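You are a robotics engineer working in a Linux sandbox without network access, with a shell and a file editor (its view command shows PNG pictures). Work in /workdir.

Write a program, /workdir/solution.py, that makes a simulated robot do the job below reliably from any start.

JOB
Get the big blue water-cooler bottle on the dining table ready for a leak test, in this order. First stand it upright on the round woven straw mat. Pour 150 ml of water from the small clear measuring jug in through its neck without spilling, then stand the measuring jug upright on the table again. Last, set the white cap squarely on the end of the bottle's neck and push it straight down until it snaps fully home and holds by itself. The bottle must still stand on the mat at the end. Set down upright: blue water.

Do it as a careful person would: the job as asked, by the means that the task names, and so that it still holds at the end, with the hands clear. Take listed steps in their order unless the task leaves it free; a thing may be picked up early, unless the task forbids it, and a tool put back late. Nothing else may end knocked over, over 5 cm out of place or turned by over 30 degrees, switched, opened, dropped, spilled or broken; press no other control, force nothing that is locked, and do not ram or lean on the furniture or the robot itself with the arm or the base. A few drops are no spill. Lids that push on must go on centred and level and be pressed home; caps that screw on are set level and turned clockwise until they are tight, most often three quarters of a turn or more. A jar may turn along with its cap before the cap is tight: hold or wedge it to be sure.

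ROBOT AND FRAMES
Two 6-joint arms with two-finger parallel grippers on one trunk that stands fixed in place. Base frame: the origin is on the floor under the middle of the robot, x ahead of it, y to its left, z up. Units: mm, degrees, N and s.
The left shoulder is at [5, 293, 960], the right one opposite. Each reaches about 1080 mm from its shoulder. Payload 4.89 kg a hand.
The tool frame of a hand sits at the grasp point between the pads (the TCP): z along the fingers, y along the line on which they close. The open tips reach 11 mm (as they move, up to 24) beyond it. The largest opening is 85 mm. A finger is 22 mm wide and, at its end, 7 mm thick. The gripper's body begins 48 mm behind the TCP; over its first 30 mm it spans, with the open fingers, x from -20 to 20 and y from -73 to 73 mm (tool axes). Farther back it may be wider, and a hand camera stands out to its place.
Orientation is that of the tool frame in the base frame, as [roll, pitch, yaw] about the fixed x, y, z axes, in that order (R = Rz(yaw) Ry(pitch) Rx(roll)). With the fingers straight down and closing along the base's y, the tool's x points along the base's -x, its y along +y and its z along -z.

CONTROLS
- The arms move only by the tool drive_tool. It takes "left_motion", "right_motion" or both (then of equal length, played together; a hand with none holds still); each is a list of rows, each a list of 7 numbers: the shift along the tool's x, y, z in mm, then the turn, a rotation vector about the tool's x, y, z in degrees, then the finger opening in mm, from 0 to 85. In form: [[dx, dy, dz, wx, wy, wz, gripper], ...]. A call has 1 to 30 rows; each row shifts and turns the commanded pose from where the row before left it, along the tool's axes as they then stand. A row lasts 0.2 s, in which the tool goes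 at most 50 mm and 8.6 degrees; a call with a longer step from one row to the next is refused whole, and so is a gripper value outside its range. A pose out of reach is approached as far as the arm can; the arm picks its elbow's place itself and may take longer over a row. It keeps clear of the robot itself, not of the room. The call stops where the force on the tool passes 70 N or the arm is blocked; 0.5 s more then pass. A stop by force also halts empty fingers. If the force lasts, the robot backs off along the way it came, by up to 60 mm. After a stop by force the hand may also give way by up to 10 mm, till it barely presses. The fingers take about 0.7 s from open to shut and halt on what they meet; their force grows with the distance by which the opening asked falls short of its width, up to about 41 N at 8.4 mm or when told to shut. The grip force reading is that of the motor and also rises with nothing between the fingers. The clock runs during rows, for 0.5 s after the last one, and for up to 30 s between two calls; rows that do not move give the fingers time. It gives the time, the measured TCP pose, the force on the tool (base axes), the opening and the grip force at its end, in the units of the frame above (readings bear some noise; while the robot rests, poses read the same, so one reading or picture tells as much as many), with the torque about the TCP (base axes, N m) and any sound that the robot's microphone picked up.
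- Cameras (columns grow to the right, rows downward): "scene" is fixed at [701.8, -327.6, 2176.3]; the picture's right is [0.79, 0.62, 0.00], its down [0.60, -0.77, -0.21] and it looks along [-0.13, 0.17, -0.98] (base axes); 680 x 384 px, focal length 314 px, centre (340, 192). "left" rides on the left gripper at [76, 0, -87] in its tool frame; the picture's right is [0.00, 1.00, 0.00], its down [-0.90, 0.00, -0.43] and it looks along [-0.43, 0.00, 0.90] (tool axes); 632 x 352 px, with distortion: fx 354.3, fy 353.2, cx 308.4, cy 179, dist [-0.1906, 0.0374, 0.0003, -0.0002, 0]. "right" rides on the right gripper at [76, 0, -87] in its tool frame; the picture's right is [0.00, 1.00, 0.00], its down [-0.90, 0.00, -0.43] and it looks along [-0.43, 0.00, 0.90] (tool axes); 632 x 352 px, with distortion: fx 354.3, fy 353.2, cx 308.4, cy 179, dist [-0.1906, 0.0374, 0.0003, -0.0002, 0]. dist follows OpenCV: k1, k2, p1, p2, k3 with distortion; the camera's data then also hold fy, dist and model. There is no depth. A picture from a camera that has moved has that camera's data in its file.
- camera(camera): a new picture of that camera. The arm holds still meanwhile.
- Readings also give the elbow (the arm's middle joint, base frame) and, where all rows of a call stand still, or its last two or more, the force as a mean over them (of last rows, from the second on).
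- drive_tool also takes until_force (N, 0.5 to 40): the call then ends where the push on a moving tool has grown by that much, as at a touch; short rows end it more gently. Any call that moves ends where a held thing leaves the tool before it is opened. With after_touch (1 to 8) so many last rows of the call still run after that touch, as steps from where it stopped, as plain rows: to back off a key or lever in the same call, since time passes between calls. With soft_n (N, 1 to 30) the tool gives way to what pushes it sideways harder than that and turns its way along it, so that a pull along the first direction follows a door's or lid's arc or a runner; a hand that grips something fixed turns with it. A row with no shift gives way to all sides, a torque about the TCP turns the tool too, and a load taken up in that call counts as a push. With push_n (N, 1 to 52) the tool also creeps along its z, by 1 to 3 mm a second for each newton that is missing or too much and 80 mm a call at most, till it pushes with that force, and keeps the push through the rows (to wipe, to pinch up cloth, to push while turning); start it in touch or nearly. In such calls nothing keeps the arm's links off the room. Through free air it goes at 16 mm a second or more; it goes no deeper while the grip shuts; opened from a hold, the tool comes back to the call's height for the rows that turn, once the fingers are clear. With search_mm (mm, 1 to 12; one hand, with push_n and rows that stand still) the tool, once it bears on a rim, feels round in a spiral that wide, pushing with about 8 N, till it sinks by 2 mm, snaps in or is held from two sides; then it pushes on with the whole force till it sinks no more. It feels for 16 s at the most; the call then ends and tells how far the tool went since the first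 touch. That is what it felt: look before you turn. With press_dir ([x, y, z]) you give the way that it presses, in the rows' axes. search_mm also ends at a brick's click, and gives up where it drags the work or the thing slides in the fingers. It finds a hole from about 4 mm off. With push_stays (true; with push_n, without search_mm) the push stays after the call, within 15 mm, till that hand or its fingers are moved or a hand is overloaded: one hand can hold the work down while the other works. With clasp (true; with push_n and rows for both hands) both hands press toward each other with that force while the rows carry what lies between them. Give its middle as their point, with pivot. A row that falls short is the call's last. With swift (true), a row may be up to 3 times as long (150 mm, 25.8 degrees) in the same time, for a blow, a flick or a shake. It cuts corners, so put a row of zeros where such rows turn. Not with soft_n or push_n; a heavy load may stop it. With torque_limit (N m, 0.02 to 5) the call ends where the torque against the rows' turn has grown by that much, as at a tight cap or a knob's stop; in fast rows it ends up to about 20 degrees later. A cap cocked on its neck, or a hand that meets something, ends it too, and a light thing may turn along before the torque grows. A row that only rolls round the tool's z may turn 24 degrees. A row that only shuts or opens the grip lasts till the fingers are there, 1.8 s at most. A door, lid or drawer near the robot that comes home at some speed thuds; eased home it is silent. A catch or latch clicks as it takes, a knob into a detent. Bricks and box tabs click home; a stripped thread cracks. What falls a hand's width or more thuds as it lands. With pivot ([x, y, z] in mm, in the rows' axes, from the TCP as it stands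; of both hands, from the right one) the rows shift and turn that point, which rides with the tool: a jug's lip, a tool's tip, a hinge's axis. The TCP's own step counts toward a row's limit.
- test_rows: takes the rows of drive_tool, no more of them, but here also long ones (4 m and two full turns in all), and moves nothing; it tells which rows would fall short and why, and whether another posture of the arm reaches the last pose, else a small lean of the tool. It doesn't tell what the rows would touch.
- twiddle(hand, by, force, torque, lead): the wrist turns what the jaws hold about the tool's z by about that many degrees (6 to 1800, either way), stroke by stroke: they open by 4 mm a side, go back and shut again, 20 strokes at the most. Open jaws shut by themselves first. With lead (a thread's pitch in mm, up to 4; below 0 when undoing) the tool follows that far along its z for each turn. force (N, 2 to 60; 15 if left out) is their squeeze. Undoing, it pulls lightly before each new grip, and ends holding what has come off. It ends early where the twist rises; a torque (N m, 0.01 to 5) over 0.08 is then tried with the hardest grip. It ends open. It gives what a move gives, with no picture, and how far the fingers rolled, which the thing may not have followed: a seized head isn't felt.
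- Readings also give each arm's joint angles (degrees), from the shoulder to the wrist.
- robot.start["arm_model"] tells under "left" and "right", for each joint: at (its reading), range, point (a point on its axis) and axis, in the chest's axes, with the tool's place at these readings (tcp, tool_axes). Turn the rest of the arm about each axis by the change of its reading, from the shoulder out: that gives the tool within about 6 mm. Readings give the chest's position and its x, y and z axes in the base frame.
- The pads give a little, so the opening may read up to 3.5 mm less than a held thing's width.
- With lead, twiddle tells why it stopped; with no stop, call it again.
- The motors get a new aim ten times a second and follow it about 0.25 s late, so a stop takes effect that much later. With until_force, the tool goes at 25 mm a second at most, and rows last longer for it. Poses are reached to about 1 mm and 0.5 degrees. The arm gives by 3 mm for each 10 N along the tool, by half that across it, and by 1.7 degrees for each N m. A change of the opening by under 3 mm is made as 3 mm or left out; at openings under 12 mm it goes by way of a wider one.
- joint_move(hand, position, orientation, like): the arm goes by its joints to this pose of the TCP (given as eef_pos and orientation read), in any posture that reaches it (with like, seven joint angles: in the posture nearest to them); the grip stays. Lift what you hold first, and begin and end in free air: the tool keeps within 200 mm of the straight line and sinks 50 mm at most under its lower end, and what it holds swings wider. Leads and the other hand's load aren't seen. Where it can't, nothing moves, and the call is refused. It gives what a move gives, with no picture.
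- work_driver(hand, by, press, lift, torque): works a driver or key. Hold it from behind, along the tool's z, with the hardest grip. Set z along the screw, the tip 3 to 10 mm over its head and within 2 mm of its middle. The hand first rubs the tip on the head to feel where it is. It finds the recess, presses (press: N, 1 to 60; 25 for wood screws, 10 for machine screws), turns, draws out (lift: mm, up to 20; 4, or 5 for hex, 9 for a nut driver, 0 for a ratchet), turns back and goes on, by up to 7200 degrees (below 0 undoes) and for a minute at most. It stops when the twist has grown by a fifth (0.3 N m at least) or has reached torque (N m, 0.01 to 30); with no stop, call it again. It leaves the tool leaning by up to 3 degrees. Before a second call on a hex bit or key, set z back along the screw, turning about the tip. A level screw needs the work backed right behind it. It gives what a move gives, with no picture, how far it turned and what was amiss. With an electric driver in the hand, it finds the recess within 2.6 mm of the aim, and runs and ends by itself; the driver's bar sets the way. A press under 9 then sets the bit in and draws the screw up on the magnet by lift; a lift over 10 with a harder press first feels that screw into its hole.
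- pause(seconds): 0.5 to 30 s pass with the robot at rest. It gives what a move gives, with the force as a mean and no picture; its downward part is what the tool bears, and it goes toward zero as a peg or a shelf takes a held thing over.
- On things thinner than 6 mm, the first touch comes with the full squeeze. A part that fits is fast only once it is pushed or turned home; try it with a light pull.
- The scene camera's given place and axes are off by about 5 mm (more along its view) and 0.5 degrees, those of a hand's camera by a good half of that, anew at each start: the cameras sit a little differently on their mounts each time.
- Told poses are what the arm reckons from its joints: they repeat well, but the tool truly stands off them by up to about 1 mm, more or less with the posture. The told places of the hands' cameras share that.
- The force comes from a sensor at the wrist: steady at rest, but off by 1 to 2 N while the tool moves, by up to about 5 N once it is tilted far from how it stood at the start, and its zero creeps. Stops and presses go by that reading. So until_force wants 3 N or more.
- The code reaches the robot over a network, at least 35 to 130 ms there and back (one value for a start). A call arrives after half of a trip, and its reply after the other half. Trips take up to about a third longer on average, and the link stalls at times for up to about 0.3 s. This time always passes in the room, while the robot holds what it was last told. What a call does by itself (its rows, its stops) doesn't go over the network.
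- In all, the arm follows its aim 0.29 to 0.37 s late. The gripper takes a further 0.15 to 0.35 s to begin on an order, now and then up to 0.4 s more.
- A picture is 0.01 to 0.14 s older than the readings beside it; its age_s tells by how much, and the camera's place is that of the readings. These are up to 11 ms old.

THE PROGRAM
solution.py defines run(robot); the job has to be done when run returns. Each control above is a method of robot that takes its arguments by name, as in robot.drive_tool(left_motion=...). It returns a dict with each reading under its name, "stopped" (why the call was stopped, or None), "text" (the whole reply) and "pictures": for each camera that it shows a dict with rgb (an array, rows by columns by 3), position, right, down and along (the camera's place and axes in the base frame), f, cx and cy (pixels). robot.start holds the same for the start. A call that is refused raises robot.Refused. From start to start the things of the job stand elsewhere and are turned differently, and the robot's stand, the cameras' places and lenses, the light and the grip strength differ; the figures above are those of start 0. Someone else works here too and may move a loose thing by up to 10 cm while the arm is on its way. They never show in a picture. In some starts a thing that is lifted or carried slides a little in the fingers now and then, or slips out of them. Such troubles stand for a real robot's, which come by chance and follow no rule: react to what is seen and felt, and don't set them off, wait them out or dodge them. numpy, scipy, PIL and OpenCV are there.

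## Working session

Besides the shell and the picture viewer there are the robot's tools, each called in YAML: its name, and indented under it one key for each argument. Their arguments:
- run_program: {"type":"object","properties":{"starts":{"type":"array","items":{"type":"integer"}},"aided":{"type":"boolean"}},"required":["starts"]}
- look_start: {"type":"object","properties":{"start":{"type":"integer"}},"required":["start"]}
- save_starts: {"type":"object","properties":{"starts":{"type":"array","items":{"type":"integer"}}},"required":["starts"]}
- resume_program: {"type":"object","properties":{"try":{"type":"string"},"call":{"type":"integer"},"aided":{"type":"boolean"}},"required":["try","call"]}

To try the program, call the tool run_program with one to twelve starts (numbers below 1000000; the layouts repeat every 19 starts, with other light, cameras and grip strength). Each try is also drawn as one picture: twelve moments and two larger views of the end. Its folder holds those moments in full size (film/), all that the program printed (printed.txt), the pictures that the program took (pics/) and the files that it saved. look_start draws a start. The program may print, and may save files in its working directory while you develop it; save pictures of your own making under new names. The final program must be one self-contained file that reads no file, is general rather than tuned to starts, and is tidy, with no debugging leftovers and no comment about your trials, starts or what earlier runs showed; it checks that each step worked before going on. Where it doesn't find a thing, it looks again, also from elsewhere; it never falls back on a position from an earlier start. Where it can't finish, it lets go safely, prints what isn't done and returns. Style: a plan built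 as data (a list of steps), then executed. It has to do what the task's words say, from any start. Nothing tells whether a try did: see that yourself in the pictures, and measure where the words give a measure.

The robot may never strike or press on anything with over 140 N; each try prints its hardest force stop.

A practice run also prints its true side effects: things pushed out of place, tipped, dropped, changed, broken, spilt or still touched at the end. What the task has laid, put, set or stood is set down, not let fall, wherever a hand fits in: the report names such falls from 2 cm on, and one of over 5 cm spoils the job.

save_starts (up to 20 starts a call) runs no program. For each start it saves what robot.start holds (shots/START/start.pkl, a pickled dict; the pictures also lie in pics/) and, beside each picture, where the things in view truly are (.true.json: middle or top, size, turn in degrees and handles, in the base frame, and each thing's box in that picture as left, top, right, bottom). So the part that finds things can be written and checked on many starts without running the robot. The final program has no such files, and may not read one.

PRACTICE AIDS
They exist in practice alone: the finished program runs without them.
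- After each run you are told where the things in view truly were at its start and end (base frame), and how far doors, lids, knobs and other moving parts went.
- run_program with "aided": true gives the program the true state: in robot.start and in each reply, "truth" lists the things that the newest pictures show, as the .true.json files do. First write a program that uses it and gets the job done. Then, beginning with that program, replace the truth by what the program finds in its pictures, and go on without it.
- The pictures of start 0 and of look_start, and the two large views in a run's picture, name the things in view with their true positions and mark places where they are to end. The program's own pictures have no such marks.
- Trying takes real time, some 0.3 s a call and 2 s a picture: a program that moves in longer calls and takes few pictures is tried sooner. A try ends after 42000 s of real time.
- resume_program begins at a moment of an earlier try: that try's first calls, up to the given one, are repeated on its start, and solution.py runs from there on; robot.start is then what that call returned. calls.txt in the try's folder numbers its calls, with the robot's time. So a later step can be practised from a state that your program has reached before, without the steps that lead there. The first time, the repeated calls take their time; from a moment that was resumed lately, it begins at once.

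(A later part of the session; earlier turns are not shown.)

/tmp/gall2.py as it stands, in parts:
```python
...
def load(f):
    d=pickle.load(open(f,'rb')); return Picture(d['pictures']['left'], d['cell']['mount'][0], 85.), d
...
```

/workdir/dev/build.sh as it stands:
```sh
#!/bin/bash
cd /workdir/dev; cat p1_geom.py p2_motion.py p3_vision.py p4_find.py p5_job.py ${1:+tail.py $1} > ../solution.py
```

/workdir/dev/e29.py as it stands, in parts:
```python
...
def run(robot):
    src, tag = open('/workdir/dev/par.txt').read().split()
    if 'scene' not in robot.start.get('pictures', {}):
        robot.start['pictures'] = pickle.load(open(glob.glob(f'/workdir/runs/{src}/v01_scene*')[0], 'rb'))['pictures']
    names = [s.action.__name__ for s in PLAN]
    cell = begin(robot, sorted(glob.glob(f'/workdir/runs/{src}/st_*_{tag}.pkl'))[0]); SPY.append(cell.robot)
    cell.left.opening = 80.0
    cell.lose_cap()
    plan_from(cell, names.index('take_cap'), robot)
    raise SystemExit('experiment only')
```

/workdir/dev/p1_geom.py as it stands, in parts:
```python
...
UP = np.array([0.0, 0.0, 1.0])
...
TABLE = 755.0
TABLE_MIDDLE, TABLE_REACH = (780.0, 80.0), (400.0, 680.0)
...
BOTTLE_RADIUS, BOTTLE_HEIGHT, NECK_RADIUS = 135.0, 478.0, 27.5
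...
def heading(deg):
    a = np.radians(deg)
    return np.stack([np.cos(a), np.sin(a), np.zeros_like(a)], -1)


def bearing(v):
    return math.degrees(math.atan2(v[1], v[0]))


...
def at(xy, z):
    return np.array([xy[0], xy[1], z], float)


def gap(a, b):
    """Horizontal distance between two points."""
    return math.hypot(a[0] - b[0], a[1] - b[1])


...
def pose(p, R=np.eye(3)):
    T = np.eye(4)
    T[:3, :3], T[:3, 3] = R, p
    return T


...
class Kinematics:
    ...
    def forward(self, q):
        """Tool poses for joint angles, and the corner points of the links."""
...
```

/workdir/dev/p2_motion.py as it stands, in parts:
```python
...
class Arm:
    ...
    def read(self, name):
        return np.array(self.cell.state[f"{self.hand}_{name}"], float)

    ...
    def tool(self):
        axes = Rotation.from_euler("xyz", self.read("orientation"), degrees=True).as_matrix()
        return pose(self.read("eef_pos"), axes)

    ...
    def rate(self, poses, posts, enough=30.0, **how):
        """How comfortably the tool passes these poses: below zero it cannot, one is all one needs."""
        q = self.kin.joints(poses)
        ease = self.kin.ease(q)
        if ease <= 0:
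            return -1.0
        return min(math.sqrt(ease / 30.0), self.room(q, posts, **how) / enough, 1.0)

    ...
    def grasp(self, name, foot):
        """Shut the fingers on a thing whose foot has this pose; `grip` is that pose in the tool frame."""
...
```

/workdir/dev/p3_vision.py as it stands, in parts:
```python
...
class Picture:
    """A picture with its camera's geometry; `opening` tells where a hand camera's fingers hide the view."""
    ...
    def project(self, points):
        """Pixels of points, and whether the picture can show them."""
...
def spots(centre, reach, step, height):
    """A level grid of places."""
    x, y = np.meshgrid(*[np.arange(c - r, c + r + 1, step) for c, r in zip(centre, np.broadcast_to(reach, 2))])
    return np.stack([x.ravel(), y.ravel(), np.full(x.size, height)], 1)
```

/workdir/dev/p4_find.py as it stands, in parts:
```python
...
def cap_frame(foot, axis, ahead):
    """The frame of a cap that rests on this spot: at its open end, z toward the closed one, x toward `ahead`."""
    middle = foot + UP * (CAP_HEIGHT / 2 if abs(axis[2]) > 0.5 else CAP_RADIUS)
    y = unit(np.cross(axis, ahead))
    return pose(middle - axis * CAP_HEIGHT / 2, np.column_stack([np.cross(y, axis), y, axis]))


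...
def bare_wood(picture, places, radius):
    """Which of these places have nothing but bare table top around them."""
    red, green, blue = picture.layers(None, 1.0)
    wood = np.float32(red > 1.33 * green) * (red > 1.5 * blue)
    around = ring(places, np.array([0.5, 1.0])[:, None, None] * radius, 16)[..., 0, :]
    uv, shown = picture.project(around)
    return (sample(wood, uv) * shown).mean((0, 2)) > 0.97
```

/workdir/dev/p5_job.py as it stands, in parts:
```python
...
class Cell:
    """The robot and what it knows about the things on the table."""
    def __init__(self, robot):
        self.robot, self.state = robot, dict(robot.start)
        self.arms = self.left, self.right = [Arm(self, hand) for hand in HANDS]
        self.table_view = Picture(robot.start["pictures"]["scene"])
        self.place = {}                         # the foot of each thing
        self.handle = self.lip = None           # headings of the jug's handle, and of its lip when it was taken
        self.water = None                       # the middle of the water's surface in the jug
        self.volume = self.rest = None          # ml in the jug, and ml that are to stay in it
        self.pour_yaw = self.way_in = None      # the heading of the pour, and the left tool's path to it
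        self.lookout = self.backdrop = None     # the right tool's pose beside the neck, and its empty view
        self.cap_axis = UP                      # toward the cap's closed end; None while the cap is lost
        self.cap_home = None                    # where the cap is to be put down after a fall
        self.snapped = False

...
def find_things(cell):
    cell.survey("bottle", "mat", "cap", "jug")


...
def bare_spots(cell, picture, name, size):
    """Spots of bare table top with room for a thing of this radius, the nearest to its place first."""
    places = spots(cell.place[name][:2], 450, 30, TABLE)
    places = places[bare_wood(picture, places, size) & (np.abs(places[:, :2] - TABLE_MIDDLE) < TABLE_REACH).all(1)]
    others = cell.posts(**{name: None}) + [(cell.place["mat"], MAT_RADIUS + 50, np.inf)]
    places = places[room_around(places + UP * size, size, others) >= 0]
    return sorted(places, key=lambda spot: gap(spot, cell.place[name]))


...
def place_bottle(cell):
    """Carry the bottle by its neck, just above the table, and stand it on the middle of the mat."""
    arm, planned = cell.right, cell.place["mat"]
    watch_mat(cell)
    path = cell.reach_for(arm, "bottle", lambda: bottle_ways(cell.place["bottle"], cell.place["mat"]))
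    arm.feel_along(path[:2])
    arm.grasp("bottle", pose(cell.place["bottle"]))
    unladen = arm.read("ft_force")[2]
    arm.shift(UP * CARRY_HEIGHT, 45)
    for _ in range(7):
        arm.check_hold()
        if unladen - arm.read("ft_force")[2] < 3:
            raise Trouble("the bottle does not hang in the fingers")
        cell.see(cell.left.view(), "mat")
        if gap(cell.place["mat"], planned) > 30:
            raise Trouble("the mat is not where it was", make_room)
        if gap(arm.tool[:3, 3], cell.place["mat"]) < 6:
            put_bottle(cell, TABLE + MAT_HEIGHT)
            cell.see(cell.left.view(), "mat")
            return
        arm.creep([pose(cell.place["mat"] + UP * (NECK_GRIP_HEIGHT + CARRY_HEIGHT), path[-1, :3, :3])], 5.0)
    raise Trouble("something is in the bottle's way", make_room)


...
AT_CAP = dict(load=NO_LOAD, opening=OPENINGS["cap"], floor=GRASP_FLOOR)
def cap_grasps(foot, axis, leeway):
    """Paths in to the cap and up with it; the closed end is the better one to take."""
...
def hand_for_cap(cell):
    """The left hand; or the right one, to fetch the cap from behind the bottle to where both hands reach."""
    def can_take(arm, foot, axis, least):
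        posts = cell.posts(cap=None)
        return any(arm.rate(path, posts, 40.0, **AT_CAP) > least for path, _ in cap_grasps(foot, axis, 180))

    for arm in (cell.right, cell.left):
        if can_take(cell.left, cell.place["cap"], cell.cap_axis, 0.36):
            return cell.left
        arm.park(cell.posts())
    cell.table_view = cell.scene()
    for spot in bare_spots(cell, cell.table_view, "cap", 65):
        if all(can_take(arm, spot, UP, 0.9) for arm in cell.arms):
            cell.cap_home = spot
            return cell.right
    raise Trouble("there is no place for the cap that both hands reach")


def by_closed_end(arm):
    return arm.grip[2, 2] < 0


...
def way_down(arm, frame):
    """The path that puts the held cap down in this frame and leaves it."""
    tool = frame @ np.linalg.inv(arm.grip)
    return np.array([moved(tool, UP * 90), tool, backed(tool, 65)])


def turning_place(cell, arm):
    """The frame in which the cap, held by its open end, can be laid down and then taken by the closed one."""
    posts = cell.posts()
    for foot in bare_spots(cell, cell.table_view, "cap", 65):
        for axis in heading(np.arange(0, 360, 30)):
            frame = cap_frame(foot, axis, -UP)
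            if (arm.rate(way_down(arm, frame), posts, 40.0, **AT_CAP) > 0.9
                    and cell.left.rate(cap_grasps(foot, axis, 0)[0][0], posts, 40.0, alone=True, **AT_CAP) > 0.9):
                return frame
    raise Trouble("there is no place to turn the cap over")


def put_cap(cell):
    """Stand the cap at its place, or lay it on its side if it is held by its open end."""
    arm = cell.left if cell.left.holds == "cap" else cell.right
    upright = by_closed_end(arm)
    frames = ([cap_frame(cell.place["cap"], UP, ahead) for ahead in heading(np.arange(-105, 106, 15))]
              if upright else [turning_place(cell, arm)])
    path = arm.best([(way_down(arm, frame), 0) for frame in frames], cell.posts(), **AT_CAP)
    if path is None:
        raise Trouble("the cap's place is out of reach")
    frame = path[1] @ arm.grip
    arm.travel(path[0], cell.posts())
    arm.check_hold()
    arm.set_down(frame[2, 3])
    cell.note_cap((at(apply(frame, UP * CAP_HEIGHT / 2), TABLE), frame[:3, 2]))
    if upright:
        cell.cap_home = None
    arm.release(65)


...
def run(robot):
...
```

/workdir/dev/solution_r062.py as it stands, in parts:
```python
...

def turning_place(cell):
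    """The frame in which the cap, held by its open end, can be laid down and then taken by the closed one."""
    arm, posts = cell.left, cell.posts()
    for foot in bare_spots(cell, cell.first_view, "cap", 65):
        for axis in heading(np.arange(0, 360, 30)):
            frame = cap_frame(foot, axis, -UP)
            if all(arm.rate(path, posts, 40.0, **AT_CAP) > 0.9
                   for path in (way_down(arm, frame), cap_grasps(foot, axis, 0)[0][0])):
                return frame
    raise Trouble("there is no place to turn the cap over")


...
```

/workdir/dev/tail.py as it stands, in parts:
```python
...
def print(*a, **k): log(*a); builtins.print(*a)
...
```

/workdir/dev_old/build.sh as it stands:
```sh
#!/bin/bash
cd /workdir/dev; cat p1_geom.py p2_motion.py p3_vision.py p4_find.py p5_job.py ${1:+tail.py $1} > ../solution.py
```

```bash
cd /workdir/dev; cat p2_motion.py
```

```text
# ---------------------------------------------------------------- arms

class Trouble(Exception):
    """A step went wrong; another attempt, from the step `back_to` if one is named, may put it right."""

    def __init__(self, what, back_to=None):
        super().__init__(what)
        self.back_to = back_to


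# Balls that wrap the hand: x, y, z in the tool frame, and radius.
HAND_BALLS = np.array([[0, 0, -75, 36], [0, 0, -110, 42], [0, 0, -150, 45], [0, 0, -195, 50], [0, 0, -275, 48],
                       [76, 0, -100, 28], [45, 0, -105, 28]], float)
# Rows of balls that wrap the links: radius, number, and the share by which a joint's housing juts out behind.
LINKS = ((62, 9, 0), (70, 4, 0.3), (48, 9, 0), (48, 4, 0.24), (48, 4, 0.3))
NO_LOAD = np.zeros((0, 4))
# Changes of the six joints that leave the tool's slope as it is.
SWERVES = np.array([[1, 0, 0, 0, 0, 0], [0, 1, 0, 1, 0, 0], [0, 0, 1, 1, 0, 0], [0, 0, 0, 0, 0, 0.3]])
# Balls that wrap a carried thing: x, y, z from its foot, and radius.
LOADS = {"jug": np.array([[0, 0, 45, 45], [0, 0, 20, 52], [0, 0, 100, 52], [-70, 0, 45, 20], [-70, 0, 97, 20]], float),
         "cap": np.array([[x, y, 16, 18] for x in (-14, 14) for y in (-14, 14)], float),
         "bottle": NO_LOAD}
# For each thing: the opening that goes round it, the opening asked for to hold it, and the widths then read.
# The thin cap gives in the grip, and would spring out of a hard one.
OPENINGS = {"bottle": 85.0, "jug": 36.0, "cap": 80.0}
SQUEEZES = {"bottle": 0.0, "jug": 0.0, "cap": 53.0}
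WIDTHS = {"bottle": (49.0, 60.0), "jug": (1.2, 9.0), "cap": (48.0, 64.0)}


def finger_balls(opening):
    half = opening / 2
    one = [[0, half + 2, 4, 9], [0, half + 4, -14, 12], [0, half + 10, -36, 16], [0, half + 12, -62, 20]]
    return np.array(one + [[x, -y, z, r] for x, y, z, r in one], float)


def room_around(points, radii, posts, floor=TABLE):
    """Distances from balls to the table and to upright posts (xy, radius, top)."""
    room = points[..., 2] - floor - radii
    for xy, radius, top in posts:
        side = np.hypot(points[..., 0] - xy[0], points[..., 1] - xy[1]) - radius
        over = points[..., 2] - top
        away = np.where((side > 0) & (over > 0), np.hypot(side, over), np.maximum(side, over))
        room = np.minimum(room, away - radii)
    return room


class Arm:
    """One arm: its readings, its clearance from the room and its moves."""

    def __init__(self, cell, hand):
        self.cell, self.hand = cell, hand
        self.kin = Kinematics(cell.robot.start, hand)
        self.opening = 85.0
        self.mount = np.zeros(6)
        self.shunned = []
        self.holds, self.grip, self.load = None, None, NO_LOAD

    def read(self, name):
        return np.array(self.cell.state[f"{self.hand}_{name}"], float)

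    @property
    def tool(self):
        axes = Rotation.from_euler("xyz", self.read("orientation"), degrees=True).as_matrix()
        return pose(self.read("eef_pos"), axes)

    @property
    def joints(self):
        q = self.kin.joints(self.tool)
        return np.delete(self.read("joint angles"), 2)[None] if np.isnan(q).any() else q

    @property
    def held(self):
        """The pose of the held thing's foot."""
        return self.tool @ self.grip

    @property
    def other(self):
        return next(arm for arm in self.cell.arms if arm is not self)

    def balls(self, q, opening=None, load=None):
        """Centres and radii of balls that wrap the arm, the hand and what it holds."""
        T, corners = self.kin.forward(q)
        centres, radii = [], []
        for i, (radius, count, jut) in enumerate(LINKS):
            s = np.linspace(-jut, 1, count)[None, :, None]
            centres.append(corners[:, i, None] * (1 - s) + corners[:, i + 1, None] * s)
            radii += [radius] * count
        local = np.vstack([HAND_BALLS, finger_balls(self.opening if opening is None else opening),
                           self.load if load is None else load])
        centres.append(np.einsum("nij,kj->nki", T[:, :3, :3], local[:, :3]) + T[:, None, :3, 3])
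        return np.concatenate(centres, 1), np.concatenate([radii, local[:, 3]])

    def room(self, q, posts, opening=None, load=None, alone=False, floor=TABLE):
        """Least clearance along a joint path from the table, the posts and the other arm."""
        centres, radii = self.balls(q, opening, load)
        room = room_around(centres, radii, posts, floor).min()
        if not alone:
            theirs, their_radii = self.other.balls(self.other.joints)
            apart = np.linalg.norm(centres[:, :, None] - theirs[0], axis=-1) - radii[:, None] - their_radii
            room = min(room, apart.min() - 15)
        return room

    def rate(self, poses, posts, enough=30.0, **how):
        """How comfortably the tool passes these poses: below zero it cannot, one is all one needs."""
        q = self.kin.joints(poses)
        ease = self.kin.ease(q)
        if ease <= 0:
            return -1.0
        return min(math.sqrt(ease / 30.0), self.room(q, posts, **how) / enough, 1.0)

    def drive(self, rows, **options):
        rows = [[float(v) for v in row] for row in rows]
        return self.cell.note(self.cell.robot.drive_tool(**{f"{self.hand}_motion": rows}, **options))

    def rows_through(self, poses):
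        rows, A = [], self.tool
        for B in poses:
            step = np.linalg.inv(A) @ B
            rows.append([*step[:3, 3], *Rotation.from_matrix(step[:3, :3]).as_rotvec(degrees=True), self.opening])
            A = B
        return rows

    def follow(self, path, speed=220.0, spin=38.0):
        """Lead the tool along a path of poses, starting and ending gently (mm/s, degrees/s)."""
        path = np.concatenate([self.tool[None], np.asarray(path).reshape(-1, 4, 4)])
        turns = Rotation.from_matrix(path[:, :3, :3])
        steps = (turns[:-1].inv() * turns[1:]).as_rotvec()
        time = np.maximum(np.linalg.norm(np.diff(path[:, :3, 3], axis=0), axis=1) / speed,
                          np.degrees(np.linalg.norm(steps, axis=1)) / spin)
        time = np.concatenate([[0], np.cumsum(time + 1e-6)])
        calls = math.ceil(time[-1] / 4.6)
        share = time[-1] / calls
        pace = np.ones(math.ceil(share / 0.2) + 5)
        for i, slow in enumerate((0.15, 0.5, 0.85)):
            pace[i] = pace[-1 - i] = slow
        for call in range(calls):
            ticks = share * (call + np.cumsum(pace) / pace.sum())
            k = np.clip(np.searchsorted(time, ticks) - 1, 0, len(steps) - 1)
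            s = ((ticks - time[k]) / (time[k + 1] - time[k]))[:, None]
            poses = np.tile(np.eye(4), (len(k), 1, 1))
            poses[:, :3, :3] = (turns[k] * Rotation.from_rotvec(steps[k] * s)).as_matrix()
            poses[:, :3, 3] = path[k, :3, 3] * (1 - s) + path[k + 1, :3, 3] * s
            stopped = self.drive(self.rows_through(poses))["stopped"]
            if stopped:
                raise Trouble(f"the {self.hand} arm was stopped: {stopped}")
            if np.linalg.norm(self.tool[:3, 3] - poses[-1, :3, 3]) > 25:
                raise Trouble(f"the {self.hand} arm fell short of its way")

    def line(self, goal, speed=150.0, spin=30.0):
        self.follow(goal, speed, spin)

    def shift(self, by, speed=150.0):
        self.follow(moved(self.tool, by), speed)

    def route(self, goal, posts):
        """A clear joint path to a pose: straight if possible, else over one or two postures in between."""
        start, end = self.joints[0], self.kin.joints(goal)[0]
        if np.isnan(end).any():
            return None
        need = min(35.0, self.room(start, posts) - 3, self.room(end, posts) - 3)
        chance = np.random.default_rng(0)
        detours = [[]]
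        for spread in (8, 16, 30):
            for shares in ([0.5], [0.1], [0.9], [0.15, 0.85]):
                detours += [[start + (end - start) * s + chance.normal(0, spread, 4) @ SWERVES for s in shares]
                            for _ in range(25)]
        ways = sorted((np.array([start, *via, end]) for via in detours),
                      key=lambda way: np.linalg.norm(np.diff(way, axis=0), axis=1).sum())
        ease = min(5.0, self.kin.ease(start[None]) - 1, self.kin.ease(end[None]) - 1)
        for way in ways:
            q = np.concatenate([np.linspace(a, b, 2 + int(np.abs(b - a)[:5].max() / 3 + abs(b - a)[5] / 10))
                                for a, b in zip(way, way[1:])])
            if self.kin.ease(q) >= ease and self.room(q, posts, alone=True) >= need and self.room(q, posts) >= need:
                return q
        return None

    def travel(self, goal, posts, speed=230.0, spin=40.0):
        q = self.route(goal, posts)
        if q is None:
            raise Trouble(f"no clear way for the {self.hand} arm")
        path = self.kin.forward(q)[0]
        if self.holds == "jug":
            lean = np.cross(path[:, :3, :3] @ self.grip[:3, 2], UP)
            path[:, :3, :3] = Rotation.from_rotvec(lean).as_matrix() @ path[:, :3, :3]
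        self.follow(path, speed, spin)

    def park(self, posts):
        self.travel(self.kin.forward([-25, -5, 65, 70, 90, 60])[0][0], posts)

    def jaws(self, opening):
        self.opening = float(opening)
        self.drive([[0, 0, 0, 0, 0, 0, opening]])
        return float(self.read("width"))

    def creep(self, path, force):
        """Lead the tool slowly along a path of poses; tell whether the hand or the arm met something."""
        poses = [self.tool]
        for goal in path:
            steps = 1 + int(np.linalg.norm((goal - poses[-1])[:3, 3]) / 12)
            poses += list(between(poses[-1], goal, min(steps, 30 // len(path)))[1:])
        reply = self.drive(self.rows_through(poses[1:]), until_force=force)
        return bool(reply["stopped"]) or "leant on" in reply["text"]

    def feel_along(self, path):
        """Bring the open fingers round a thing; it is trouble if they meet anything."""
        start = self.tool
        if self.creep(path, 9.0):
            self.line(start, 60)
            self.shun()
            raise Trouble(f"the {self.hand} hand met something on its way")

    def push_down(self, force, rows, give=1.0, **options):
        down = unit(self.tool[:3, :3].T @ -UP * give)
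        self.drive([[0, 0, 0, 0, 0, 0, self.opening]] * rows, push_n=force, press_dir=down.tolist(), **options)

    def touch_down(self, reach, force, step):
        """Lower the tool until it meets something; tell whether it did."""
        count = min(30, math.ceil(reach / step))
        down = self.tool[:3, :3].T @ -UP * reach / count
        return bool(self.drive([[*down, 0, 0, 0, self.opening]] * count, until_force=force)["stopped"])

    def grasp(self, name, foot):
        """Shut the fingers on a thing whose foot has this pose; `grip` is that pose in the tool frame."""
        self.holds, self.grip = name, np.linalg.inv(self.tool) @ foot
        self.load = np.column_stack([apply(self.grip, LOADS[name][:, :3]), LOADS[name][:, 3]])
        self.jaws(SQUEEZES[name])
        while self.opening > WIDTHS[name][0] and self.flutters():
            self.jaws(self.opening - 3)
        self.check_hold()

    def flutters(self):
        """Whether the fingers fail to come to rest on what they hold."""
        width, force = self.read("width"), self.read("grip_force")
        self.cell.note(self.cell.robot.pause(seconds=0.5))
        return abs(self.read("width") - width) > 0.8 or abs(self.read("grip_force") - force) > 3

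    def holding(self):
        """Whether the fingers still grip the thing; they need a moment to settle after it has slid."""
        least, most = WIDTHS[self.holds]

        def gripped():
            return least < self.read("width") < most and self.read("grip_force") > 1.5

        if not gripped():
            self.cell.note(self.cell.robot.pause(seconds=1.0))
        return gripped()

    def check_hold(self):
        if not self.holding():
            raise Trouble(f"the {self.holds} is not between the fingers")

    def release(self, back):
        """Open the fingers, and draw them back by so far."""
        opening = OPENINGS[self.holds]
        self.holds, self.grip, self.load = None, None, NO_LOAD
        self.jaws(opening)
        self.line(backed(self.tool, back), 200)

    def set_down(self, height):
        """Lower the held thing until a top at about this height bears it."""
        def over():
            return self.held[2, 3] - height

        if over() > 50:
            self.shift(-UP * (over() - 36), 180)
        for _ in range(5):
            before = over()
            self.touch_down(max(before, 0) + 5, 5.0, 3.0)
            if over() < 3.5 or before - over() < 1.5:
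                return

    def view(self, masked=True):
        """A picture of the hand's camera; if masked, the part where the fingers may show is left out of fits."""
        data = self.cell.robot.camera(camera=self.hand)["pictures"][self.hand]
        return Picture(data, self.mount, float(self.read("width")) if masked else None)

    def shun(self):
        """Remember that this pose was of no use, so that the next look or approach is made from elsewhere."""
        self.shunned.append(self.tool)

    def best(self, choices, posts, **how):
        """The easiest of several paths (arrays of poses), each given with a penalty; None if none is clear."""
        here = self.joints[0]

        def merit(choice):
            path, penalty = choice
            rate = self.rate(path, posts, **how)
            penalty += any(np.allclose(path[0, :3], tool[:3], atol=[0.25, 0.25, 0.25, 60]) for tool in self.shunned)
            return rate - penalty - np.abs(self.kin.joints(path[0]) - here).max() / 900 if rate > 0.35 else -np.inf

        merits = [merit(choice) for choice in choices]
        return choices[int(np.argmax(merits))][0] if max(merits) > -np.inf else None


def viewpoint(target, yaw, down, distance, flip=False):
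    """Tool pose whose camera looks at a point from this heading, dip and distance."""
    R = aim(yaw, down + (CAMERA_DIP if flip else -CAMERA_DIP), flip)
    return pose(np.asarray(target) - aim(yaw, down)[:, 2] * distance - R @ CAMERA_AT, R)


def backed(tool, distance):
    """A tool pose drawn back along its fingers."""
    return moved(tool, -tool[:3, 2] * distance)
```

```bash
cd /workdir; cat /tmp/reach.py | head -30; (cd dev; cat p1_geom.py p2_motion.py p3_vision.py p4_find.py p5_job.py > /tmp/sol_new.py); cat > /tmp/diag70.py <<'EOF'
import sys, pickle, glob
sys.path.insert(0,'/tmp')
from sol_new import *
v=pickle.load(open('/workdir/runs/070_start1049/v03_scene_take_cap.pkl','rb'))
st=pickle.load(open('/workdir/shots/0/start.pkl','rb'))
class R: pass
r=R(); r.start=dict(st); r.start.update(v['state']); r.start['pictures']=v['pictures']
print(v['state'].get('chest position'), st.get('chest position'))
c=Cell(r); c.place=v['cell']['place']; c.handle=v['cell']['handle']; c.cap_axis=-UP
print(c.place, c.left.tool[:3,3], c.right.tool[:3,3])
pic=Picture(v['pictures']['scene'])
places=spots(c.place['cap'][:2],450,30,TABLE); print(len(places), TABLE_MIDDLE, TABLE_REACH)
sp=bare_spots(c,pic,'cap',65); print('bare',len(sp))
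posts=c.posts(cap=None)
import cv2
im=cv2.resize(v['pictures']['scene']['rgb'][...,::-1].copy(),None,fx=2,fy=2)
for s in sp:
    rates=[max(arm.rate(p,posts,40.,**AT_CAP) for p,_ in cap_grasps(s,UP,180)) for arm in c.arms]
    print(s[:2].round(), np.round(rates,2))
    uv,_=pic.project(s[None]); cv2.circle(im,tuple((uv[0]*2).astype(int).tolist()),3,(0,255,0) if min(rates)>.6 else (0,0,255),-1)
cv2.imwrite('/tmp/diag70.png',im)
EOF
time python3 /tmp/diag70.py | tail -60
```

```text
import sys, glob, pickle, numpy as np, os
src=''.join(open('/workdir/dev/'+f).read() for f in ('p1_geom.py','p2_motion.py','p3_vision.py','p4_find.py','p5_job.py'))
exec(src); np.set_printoptions(precision=2,suppress=True,linewidth=200)
class R: pass
def mk(n):
    r=R(); r.start=pickle.load(open(f'/workdir/shots/{n}/start.pkl','rb')); c=Cell(r)
    tr=__import__('json').load(open(f'/workdir/shots/{n}/pics/000_scene.true.json')); tr=tr if isinstance(tr,list) else tr.get('things',tr)
    g=lambda k:[t for t in tr if k in t['name']][0]
    c.place['bottle']=at(g('mat')['centre'],TABLE+4); t=g('measuring'); c.place['jug']=at(np.array(t['centre'])-21*heading(t['yaw']),TABLE); c.handle=t['yaw']
    top=g('table'); tc=top.get('centre',top.get('top')); return c, at([tc[0]+200,tc[1]+150],TABLE)
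def anyway(foot,axis):
    if abs(axis[2])<0.5:
        tools=[pose(foot+UP*CAP_RADIUS,aim(bearing(e),d,fl)) for e in (axis,-axis) for d in (90,75,60,45) for fl in (False,True)]
    else: tools=[pose(foot+UP*CAP_GRIP_HEIGHT,aim(y,d,fl)) for y in range(-180,180,15) for d,fl in ((75,False),(60,False),(45,False),(90,False))]
    return [(np.array([backed(t,65),t,moved(t,UP*90)]),0) for t in tools]
def best(arm,ch,posts):
    b=-1
    for p,_ in ch:
        b=max(b,arm.rate(p,posts,alone=True,**AT_CAP))
        if b>0.6: break
    return b
def one(n):
    c,home=mk(n); posts=c.posts(); rng=np.random.default_rng(n); out=[]
    cases=[(at([841,201],TABLE),-UP)] if n==1011 else []
    while len(cases)<18:
        f=home+np.r_[rng.normal(0,90,2),0]
        if f[0]>home[0]+150 or room_around(f[None]+UP*16,33.,posts,0).min()<0: continue
        cases.append((f,[UP,-UP,heading(rng.uniform(0,360))][len(cases)%3]))
    for f,a in cases:
        out.append([a[2],best(c.left,cap_grasps(f,a,180),posts),best(c.left,anyway(f,a),posts),best(c.right,anyway(f,a),posts)])
[990. 590.] [ 0.85 -1.  ]
[840. 620.] [ 0.85 -1.  ]
[ 810. -220.] [-0.28  0.85]
[810. 620.] [ 0.85 -1.  ]
[870. 620.] [ 0.85 -1.  ]
[780. 620.] [ 0.85 -1.  ]
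[900. 620.] [ 0.85 -1.  ]
[1140. -100.] [-1. -1.]
[1170.  -70.] [-1. -1.]
[660. 590.] [ 0.85 -1.  ]
[1020.  590.] [ 0.85 -1.  ]
[750. 620.] [ 0.85 -1.  ]
[930. 620.] [ 0.85 -1.  ]
[720. 620.] [ 0.85 -1.  ]
[960. 620.] [ 0.85 -1.  ]
[630. 590.] [ 0.85 -1.  ]
[1050.  590.] [ 0.83 -1.  ]
[690. 620.] [ 0.85 -1.  ]
[990. 620.] [ 0.85 -1.  ]
[ 840. -250.] [-1.    0.85]
[840. 650.] [ 0.85 -1.  ]
[ 810. -250.] [-0.38  0.85]
[810. 650.] [ 0.85 -1.  ]
[870. 650.] [ 0.85 -1.  ]
[780. 650.] [ 0.85 -1.  ]
[900. 650.] [ 0.85 -1.  ]
[660. 620.] [ 0.85 -1.  ]
[1020.  620.] [ 0.85 -1.  ]
[600. 590.] [ 0.85 -1.  ]
[1080.  590.] [ 0.51 -1.  ]
[750. 650.] [ 0.85 -1.  ]
[930. 650.] [ 0.85 -1.  ]
[720. 650.] [ 0.85 -1.  ]
[960. 650.] [ 0.85 -1.  ]
[630. 620.] [ 0.85 -1.  ]
[1050.  620.] [ 0.85 -1.  ]
[690. 650.] [ 0.85 -1.  ]
[990. 650.] [ 0.85 -1.  ]
[1110.  590.] [-1. -1.]
[600. 620.] [ 0.85 -1.  ]
[1080.  620.] [ 0.57 -1.  ]
[660. 650.] [ 0.85 -1.  ]
[1020.  650.] [ 0.85 -1.  ]
[1170.  560.] [-1. -1.]
[1140.  590.] [-1. -1.]
[630. 650.] [ 0.85 -1.  ]
[1050.  650.] [ 0.85 -1.  ]
[570. 620.] [ 0.85 -1.  ]
[1110.  620.] [-1. -1.]
[600. 650.] [ 0.85 -1.  ]
[1080.  650.] [ 0.64 -1.  ]
[1170.  590.] [-1. -1.]
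[1140.  620.] [-1. -1.]
[570. 650.] [ 0.85 -1.  ]
[1110.  650.] [-1. -1.]
[1170.  620.] [-1. -1.]
[540. 650.] [ 0.85 -1.  ]
[1140.  650.] [-1. -1.]
[510. 650.] [ 0.85 -1.  ]
[1170.  650.] [-1. -1.]
real	0m8.201s
user	0m7.916s
sys	0m0.141s
```

```bash
cd /workdir; python3 /tmp/diag70.py > /tmp/d70.txt; head -4 /tmp/d70.txt; awk 'NR>4' /tmp/d70.txt | tr -d '[]' | awk '$3>0.3 && $4>0.3'
```

```text
[0.0, -0.0, 960.1] [-0.0, 0.0, 960.1]
{'bottle': array([571.6706394, 203.3308872, 759.       ]), 'mat': array([574.74290405, 192.38409502, 755.        ]), 'cap': array([839.78920305, 200.15480471, 755.        ]), 'jug': array([505.15248995, 472.19058505, 755.        ])} [ 519.8  486.1 1360.2] [ 518.  -485.8 1358.7]
961 (780.0, 80.0) (400.0, 680.0)
bare 204
```

View /tmp/diag70.png

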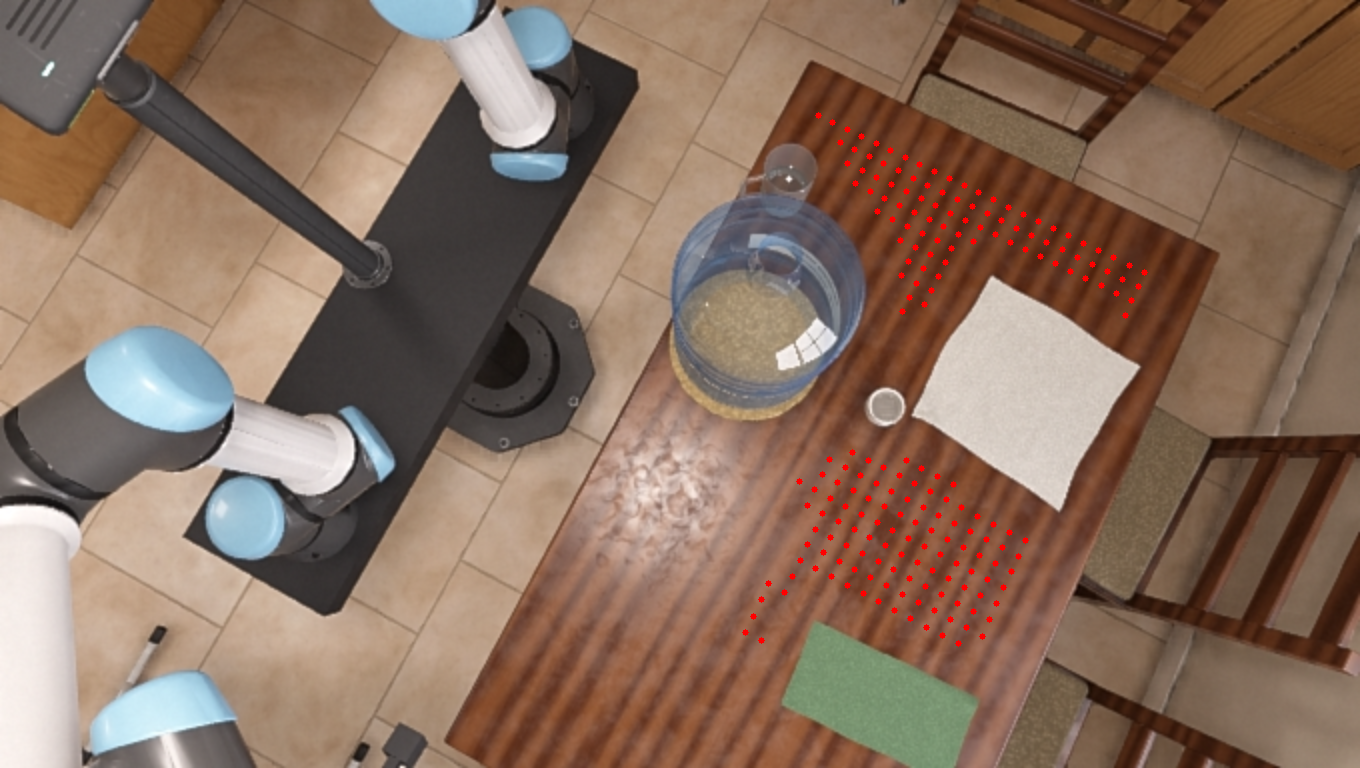

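```bash
cd /workdir/dev; grep -n "def gap" -A4 p1_geom.py; grep -n "def spots" -A8 p3_vision.py p4_find.py; grep -n "def bare_wood" -A14 p3_vision.py p4_find.py; grep -n "TABLE_MIDDLE" p*.py | head; python3 - <<'EOF'
import json
for n in range(19):
    tr=json.load(open(f'/workdir/shots/{n}/pics/000_scene.true.json')); tr=tr if isinstance(tr,list) else tr.get('things',tr)
    g=lambda k:[t for t in tr if k in t['name']][0]['centre'][:2]
    print(n,g('gallon'),g('mat'),g(' cap'))
EOF
```

```text
54:def gap(a, b):
55-    """Horizontal distance between two points."""
56-    return math.hypot(a[0] - b[0], a[1] - b[1])
57-
58-
p3_vision.py:155:def spots(centre, reach, step, height):
p3_vision.py-156-    """A level grid of places."""
p3_vision.py-157-    x, y = np.meshgrid(*[np.arange(c - r, c + r + 1, step) for c, r in zip(centre, np.broadcast_to(reach, 2))])
p3_vision.py-158-    return np.stack([x.ravel(), y.ravel(), np.full(x.size, height)], 1)
p4_find.py:279:def bare_wood(picture, places, radius):
p4_find.py-280-    """Which of these places have nothing but bare table top around them."""
p4_find.py-281-    red, green, blue = picture.layers(None, 1.0)
p4_find.py-282-    wood = np.float32(red > 1.33 * green) * (red > 1.5 * blue)
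p4_find.py-283-    around = ring(places, np.array([0.5, 1.0])[:, None, None] * radius, 16)[..., 0, :]
p4_find.py-284-    uv, shown = picture.project(around)
p4_find.py-285-    return (sample(wood, uv) * shown).mean((0, 2)) > 0.97
p1_geom.py:21:TABLE_MIDDLE, TABLE_REACH = (780.0, 80.0), (400.0, 680.0)
p5_job.py:73:                if self.locate(picture, name, at(TABLE_MIDDLE, TABLE), reach, others):
p5_job.py:191:    places = places[bare_wood(picture, places, size) & (np.abs(places[:, :2] - TABLE_MIDDLE) < TABLE_REACH).all(1)]
p5_job_069.py:73:                if self.locate(picture, name, at(TABLE_MIDDLE, TABLE), reach, others):
p5_job_069.py:191:    places = places[bare_wood(picture, places, size) & (np.abs(places[:, :2] - TABLE_MIDDLE) < TABLE_REACH).all(1)]Traceback (most recent call last):
  File "<stdin>", line 5, in <module>
  File "<stdin>", line 4, in <lambda>
IndexError: list index out of range
```

```bash
cd /workdir/dev; python3 - <<'EOF'
import re
s=open('p5_job.py').read()
s=s.replace('''    places = spots(cell.place[name][:2], 450, 30, TABLE)
    places = places[bare_wood(picture, places, size) & (np.abs(places[:, :2] - TABLE_MIDDLE) < TABLE_REACH).all(1)]
''','''    places = spots(TABLE_MIDDLE, TABLE_REACH, 30, TABLE)
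    vacated = [any(gap(spot, foot) < BOTTLE_RADIUS - size for foot in cell.vacated) for spot in places]
    places = places[bare_wood(picture, places, size) | vacated]
''')
s=s.replace('''        self.handle = self.lip = None ''','''        self.vacated = []                       # where the bottle has stood
        self.handle = self.lip = None ''')
s=s.replace('''    arm.grasp("bottle", pose(cell.place["bottle"]))
''','''    cell.vacated.append(cell.place["bottle"])
    arm.grasp("bottle", pose(cell.place["bottle"]))
''')
s=s.replace("can_take(arm, spot, UP, 0.9)","can_take(arm, spot, UP, 0.7)")
open('p5_job.py','w').write(s)
EOF
cat p1_geom.py p2_motion.py p3_vision.py p4_find.py p5_job.py > /tmp/sol_new.py
cat > /tmp/diag71.py <<'EOF'
import sys, pickle, glob, json, time
sys.path.insert(0,'/tmp')
from sol_new import *
np.set_printoptions(precision=0,suppress=True)
class R: pass
def one(f):
    d=pickle.load(open(f,'rb')); run=f.rsplit('/',1)[0]
    first=pickle.load(open(sorted(glob.glob(run+'/st_*find_things.pkl'))[0],'rb'))
    sc=sorted(glob.glob(run+'/v01_scene*'))[0]
    v=pickle.load(open(sc,'rb')); n=int(run.split('start')[1])
    st=pickle.load(open(f'/workdir/shots/{n%19}/start.pkl','rb'))
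    r=R(); r.start=dict(st); r.start['pictures']=v['pictures']
    c=Cell(r); c.place=d['cell']['place']; c.handle=d['cell']['handle']; c.vacated=[first['cell']['place']['bottle']]
    for arm in c.arms:
        T=arm.kin.forward([-25,-5,65,70,90,60])[0][0]
        c.state[arm.hand+'_eef_pos']=T[:3,3]; c.state[arm.hand+'_orientation']=Rotation.from_matrix(T[:3,:3]).as_euler('xyz',degrees=True)
    c.place['cap']=at(c.place['bottle']+[270,0,0],TABLE)
    posts=c.posts(cap=None)
    def can(arm,foot,axis,least): return any(arm.rate(p,posts,40.,**AT_CAP)>least for p,_ in cap_grasps(foot,axis,180))
    out=[n,n%19,c.vacated[0][:2],'L',can(c.left,c.place['cap'],-UP,.36),'R',can(c.right,c.place['cap'],-UP,.36)]
    t=time.process_time(); home=None
    for s in bare_spots(c,c.table_view,'cap',65):
        if all(can(a,s,UP,.7) for a in c.arms): home=s; break
    out+=['home',None if home is None else home[:2],round(time.process_time()-t,1)]
    if home is not None:
        g=cap_grasps(c.place['cap'],-UP,180); rates=[c.right.rate(p,posts,40.,**AT_CAP)-pen for p,pen in g]; tool=g[int(np.argmax(rates))][0][1]
        c.right.holds='cap'; c.right.grip=np.linalg.inv(tool)@cap_frame(c.place['cap'],-UP,tool[:3,2]); c.place['cap']=home
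        t=time.process_time()
        try: fr=turning_place(c,c.right); out+=['turn',fr[:2,3],bearing(fr[:3,2])]
        except Trouble as e: out+=[str(e)]
        out+=[round(time.process_time()-t,1)]
    return out
if __name__=='__main__':
    from multiprocessing import Pool
    fs={}
    for f in sorted(glob.glob('/workdir/runs/06[5-9]_*/st_*_check_amount.pkl')): fs[int(f.split('start')[1].split('/')[0])%19]=f
    with Pool(4) as P:
        for o in P.map(one,list(fs.values())): print(*o)
EOF
time python3 /tmp/diag71.py
```

```text
138 5 [ 645. -210.] L False R True home [ 620. -150.] 1.6 there is no place to turn the cap over 1.9
1052 7 [ 741. -385.] L True R True home [830.  30.] 0.0 there is no place to turn the cap over 1.4
1055 10 [ 681. -304.] L True R True home [830.  60.] 0.0 turn [830.  74.] 90.0 0.0
1049 4 [ 551. -145.] L False R True home [590. -90.] 2.2 turn [ 598. -166.] -120.00000000000004 0.2
1040 14 [ 587. -280.] L True R True home [ 620. -240.] 2.8 there is no place to turn the cap over 2.1
1041 15 [ 607. -391.] L True R True home [ 620. -330.] 2.5 there is no place to turn the cap over 1.5
1061 16 [ 664. -217.] L False R True home [ 680. -150.] 1.9 there is no place to turn the cap over 1.7
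1043 17 [ 601. -215.] L False R True home [ 590. -150.] 2.3 turn [ 568. -166.] -120.00000000000004 0.1
1044 18 [ 639. -116.] L False R False home [680. -60.] 1.5 turn [ 688. -106.] -120.00000000000004 0.1
1064 0 [ 677. -376.] L True R True home [ 590. -180.] 2.3 there is no place to turn the cap over 1.5
1046 1 [ 620. -373.] L True R True home [ 620. -330.] 3.0 there is no place to turn the cap over 1.6
1047 2 [ 554. -241.] L True R True home [800.  60.] 0.0 turn [830.  74.] 90.0 0.1
1048 3 [ 664. -165.] L False R False home [ 710. -120.] 1.7 turn [ 688. -106.] -120.00000000000004 0.1
1051 6 [ 560. -311.] L False R False home [590. 240.] 1.0 turn [492.  76.] 59.99999999999999 0.2
1053 8 [ 708. -328.] L True R True home [ 680. -270.] 1.5 there is no place to turn the cap over 1.1
1054 9 [ 634. -283.] L True R True home [860. 150.] 0.1 there is no place to turn the cap over 1.6
1056 11 [ 615. -364.] L True R True home [ 620. -300.] 2.1 there is no place to turn the cap over 1.6
1057 12 [ 716. -353.] L True R True home [ 650. -360.] 3.2 there is no place to turn the cap over 1.4
1058 13 [ 686. -224.] L True R True home [ 530. -450.] 4.0 there is no place to turn the cap over 2.0
real	0m29.551s
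user	0m56.429s
sys	0m0.168s
```

```bash
cd /workdir/dev; grep -n "def cap_frame" -A8 p*.py | head -12; python3 - <<'EOF'
s=open('p5_job.py').read()
s=s.replace('''def turning_place(cell, arm):
    """The frame in which the cap, held by its open end, can be laid down and then taken by the closed one."""
    posts = cell.posts()
''','''def turning_place(cell):
    """The frame in which the cap, held by its open end, can be laid down and then taken by the closed one."""
    arm, posts = cell.left, cell.posts()
''')
s=s.replace('''            if (arm.rate(way_down(arm, frame), posts, 40.0, **AT_CAP) > 0.9
                    and cell.left.rate(cap_grasps(foot, axis, 0)[0][0], posts, 40.0, alone=True, **AT_CAP) > 0.9):
''','''            if all(arm.rate(path, posts, 40.0, **AT_CAP) > 0.9
                   for path in (way_down(arm, frame), cap_grasps(foot, axis, 0)[0][0])):
''')
s=s.replace('''    """Stand the cap at its place, or lay it on its side if it is held by its open end."""
    arm = cell.left if cell.left.holds == "cap" else cell.right
    upright = by_closed_end(arm)
    frames = ([cap_frame(cell.place["cap"], UP, ahead) for ahead in heading(np.arange(-105, 106, 15))]
              if upright else [turning_place(cell, arm)])
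''','''    """Stand the cap at its place; the left hand lays it on its side if it holds it by its open end."""
    arm = cell.left if cell.left.holds == "cap" else cell.right
    upright = by_closed_end(arm)
    stands = [cap_frame(cell.place["cap"], UP if upright else -UP, heading(yaw)) for yaw in range(-105, 106, 15)]
    frames = stands if upright or arm is cell.right else [turning_place(cell)]
''')
s=s.replace("if all(can_take(arm, spot, UP, 0.7) for arm in cell.arms):","if all(can_take(arm, spot, axis, 0.6) for arm in cell.arms for axis in (UP, -UP)):")
open('p5_job.py','w').write(s)
t=open('/tmp/diag71.py').read()
t=t.replace("if all(can(a,s,UP,.7) for a in c.arms)","if all(can(a,s,ax,.6) for a in c.arms for ax in (UP,-UP))")
a=t.index("        t=time.process_time()\n        try:"); b=t.index("    return out")
t=t[:a]+'''        out+=['put',round(max(c.right.rate(way_down(c.right,cap_frame(home,-UP,heading(y))),posts,**AT_CAP) for y in range(-105,106,15)),2)]
        c.right.holds=None
        g=cap_grasps(home,-UP,180); rates=[c.left.rate(p,posts,40.,**AT_CAP)-pen for p,pen in g]; tool=g[int(np.argmax(rates))][0][1]
        c.left.holds='cap'; c.left.grip=np.linalg.inv(tool)@cap_frame(home,-UP,tool[:3,2])
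        t=time.process_time()
        try: fr=turning_place(c); out+=['turn',fr[:2,3],round(bearing(fr[:3,2]))]
        except Trouble as e: out+=[str(e)]
        out+=[round(time.process_time()-t,1)]
'''+t[b:]
open('/tmp/diag71.py','w').write(t)
EOF
cat p1_geom.py p2_motion.py p3_vision.py p4_find.py p5_job.py > /tmp/sol_new.py; time python3 /tmp/diag71.py
```

```text
p4_find.py:59:def cap_frame(foot, axis, ahead):
p4_find.py-60-    """The frame of a cap that rests on this spot: at its open end, z toward the closed one, x toward `ahead`."""
p4_find.py-61-    middle = foot + UP * (CAP_HEIGHT / 2 if abs(axis[2]) > 0.5 else CAP_RADIUS)
p4_find.py-62-    y = unit(np.cross(axis, ahead))
p4_find.py-63-    return pose(middle - axis * CAP_HEIGHT / 2, np.column_stack([np.cross(y, axis), y, axis]))
p4_find.py-64-
p4_find.py-65-
p4_find.py-66-def lying_outline(foot, yaw, eye, count):
p4_find.py-67-    """Outline of the cap on its side, with its axis along this heading: an arc of each end, and two flanks."""
138 5 [ 645. -210.] L False R True home [ 620. -150.] 1.7 put 0.96 turn [634. 592.] 150 1.7
1052 7 [ 741. -385.] L True R True home [830.  30.] 0.1 put 0.97 turn [778. 346.] 120 1.0
1055 10 [ 681. -304.] L True R True home [830.  60.] 0.1 put 0.99 turn [748. 346.] 120 0.9
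1049 4 [ 551. -145.] L False R True home [590. -90.] 2.8 put 0.99 turn [664. 562.] 150 1.9
1040 14 [ 587. -280.] L True R True home [ 620. -240.] 3.5 put 1.0 turn [620. 586.] -90 2.1
1041 15 [ 607. -391.] L True R True home [ 620. -330.] 3.4 put 1.0 turn [538. 496.] 120 1.7
1061 16 [ 664. -217.] L False R True home [ 680. -150.] 2.4 put 0.99 turn [606. 608.] -30 1.6
1043 17 [ 601. -215.] L False R True home [ 590. -150.] 2.8 put 0.96 turn [748. 526.] 120 1.9
1044 18 [ 639. -116.] L False R False home [680. -60.] 2.2 put 1.0 turn [694. 652.] 150 1.6
1064 0 [ 677. -376.] L True R True home [ 620. -180.] 2.7 put 0.98 turn [538. 496.] 120 1.7
1046 1 [ 620. -373.] L True R True home [ 650. -330.] 3.8 put 1.0 turn [492. 524.] -60 1.6
1047 2 [ 554. -241.] L True R True home [800.  60.] 0.1 put 0.99 turn [762. 374.] -60 1.0
1048 3 [ 664. -165.] L False R False home [ 710. -120.] 2.1 put 0.99 turn [792. 614.] -60 1.6
1051 6 [ 560. -311.] L False R False home [590. 240.] 1.4 put 0.78 turn [492.  76.] 60 0.3
1053 8 [ 708. -328.] L True R True home [ 680. -270.] 1.7 put 1.0 there is no place to turn the cap over 1.3
1054 9 [ 634. -283.] L True R True home [860. 150.] 0.2 put 1.0 turn [800. 526.] -90 1.0
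1056 11 [ 615. -364.] L True R True home [890.  90.] 0.1 put 1.0 turn [808. 406.] 120 1.0
1057 12 [ 716. -353.] L True R True home [ 650. -330.] 3.9 put 1.0 turn [552. 524.] -60 1.7
1058 13 [ 686. -224.] L True R True home [ 530. -450.] 5.1 put 1.0 turn [522. 554.] -60 1.7
real	0m36.250s
user	1m11.025s
sys	0m0.170s
```

```bash
cd /workdir/dev; sed -i "s|    cell.left.opening = 80.0|    cell.left.opening = 80.0; cell.vacated = [pickle.load(open(sorted(glob.glob(f'/workdir/runs/{src}/st_*find_things.pkl'))[0], 'rb'))['cell']['place']['bottle']]|" e29.py; cat par.txt; ./build.sh e29.py; python3 -m py_compile ../solution.py
```

```text
069_start1049 check_amount
```

resume_program:
  try: "069_start1049"
  call: 81
  aided: true

```text
start 1049: the program crashed; ended at 292 s after 37 calls; force stops 0; side effects: water jug/cap tipped; water jug/cap is still touched; picture: runs/071_start1049/film.png
truly, at the start (base frame, mm): five-gallon water jug middle [544.0, -150.0, 994.0], turned 172.0 degrees; woven place mat middle [575.0, 194.0, 757.0], turned -23.0 degrees; measuring jug middle [487.0, 460.0, 818.0], turned -137.0 degrees; dining table top [650.0, 50.0, 755.0], turned 90.0 degrees
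truly, at the end (base frame, mm): five-gallon water jug middle [573.0, 204.0, 998.0], turned 172.0 degrees; woven place mat middle [575.0, 194.0, 757.0], turned -23.0 degrees; measuring jug middle [490.0, 460.0, 818.0], turned -141.0 degrees; dining table top [650.0, 50.0, 755.0], turned 90.0 degrees; water jug cap middle [590.0, -92.0, 860.0], turned -41.0 degrees
Could not take the cap: the left arm was stopped: stopped in row 7 (left hand): the held thing left the tool; the commanded pose is now the measured one.
Could not take the cap: no clear way for the left arm.
Trouble in letting go: no clear way for the left arm.
Trouble in letting go: no clear way for the left arm.
Trouble in letting go: no clear way for the left arm.
Not done
experiment only
```

```bash
cd /workdir/runs/071_start1049; cat log.txt | cut -c1-250; cut -c1-160 calls.txt | tail -42
```

```text
      fallen 1 199.4 [840.7 199.7 755. ] [-0. -0. -1.] truth ([841.0, 201.0, 771.0], 180, -33.0)
      fallen 2 202.9 [839.7 200.1 755. ] [-0. -0. -1.] truth ([841.0, 201.0, 771.0], 180, -33.0)
      fallen 4 222.7 [842.3 196.  755. ] [-0. -0. -1.] truth ([841.0, 201.0, 771.0], 180, -33.0)
       242.0 ["stopped in row 14 (right hand): the force on the tool changed by as much as was asked; the commanded pose now lies on the row's line, as far along as the tool got"]
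      put 245.4 [590. -90. 755.] [ 0.  0. -1.]
      fallen 5 260.0 [591.9 -85.5 755. ] [-0. -0. -1.] truth ([593.0, -85.0, 771.0], 180, -47.0)
       269.4 ['stopped in row 7 (left hand): the held thing left the tool; the commanded pose is now the measured one']
Could not take the cap: the left arm was stopped: stopped in row 7 (left hand): the held thing left the tool; the commanded pose is now the measured one.
      fallen 6 274.6 [587.1 -92.5 755. ] [-0. -0. -1.] truth None
      fallen 7 278.1 [586.7 -92.9 755. ] [-0. -0. -1.] truth None
      fallen 8 282.0 [587.1 -92.9 755. ] [-0. -0. -1.] truth None
Could not take the cap: no clear way for the left arm.
Trouble in letting go: no clear way for the left arm.
Trouble in letting go: no clear way for the left arm.
Trouble in letting go: no clear way for the left arm.
Not done
77 192.0 s pause
78 194.4 s drive_tool
79 196.0 s pause
80 197.3 s drive_tool
81 199.4 s drive_tool
82 199.5 s camera
83 202.9 s drive_tool
84 202.9 s camera
85 209.3 s drive_tool
86 214.0 s drive_tool
87 214.1 s camera
88 222.7 s drive_tool
89 222.8 s camera
90 227.1 s drive_tool
91 229.3 s drive_tool
92 230.4 s pause
93 232.9 s drive_tool
94 236.4 s drive_tool
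95 238.5 s drive_tool
96 242.0 s drive_tool
97 243.3 s drive_tool
98 245.4 s drive_tool
99 250.8 s drive_tool
100 255.5 s drive_tool
101 260.0 s drive_tool
102 260.1 s camera
103 264.3 s drive_tool
104 266.5 s drive_tool
105 267.6 s pause
106 269.4 s drive_tool
107 271.0 s pause
108 272.5 s drive_tool
109 274.6 s drive_tool
110 274.7 s camera
111 278.1 s drive_tool
112 278.2 s camera
113 282.0 s drive_tool
114 282.1 s camera
115 286.4 s drive_tool
116 288.4 s drive_tool
117 289.4 s pause
118 291.9 s drive_tool
```

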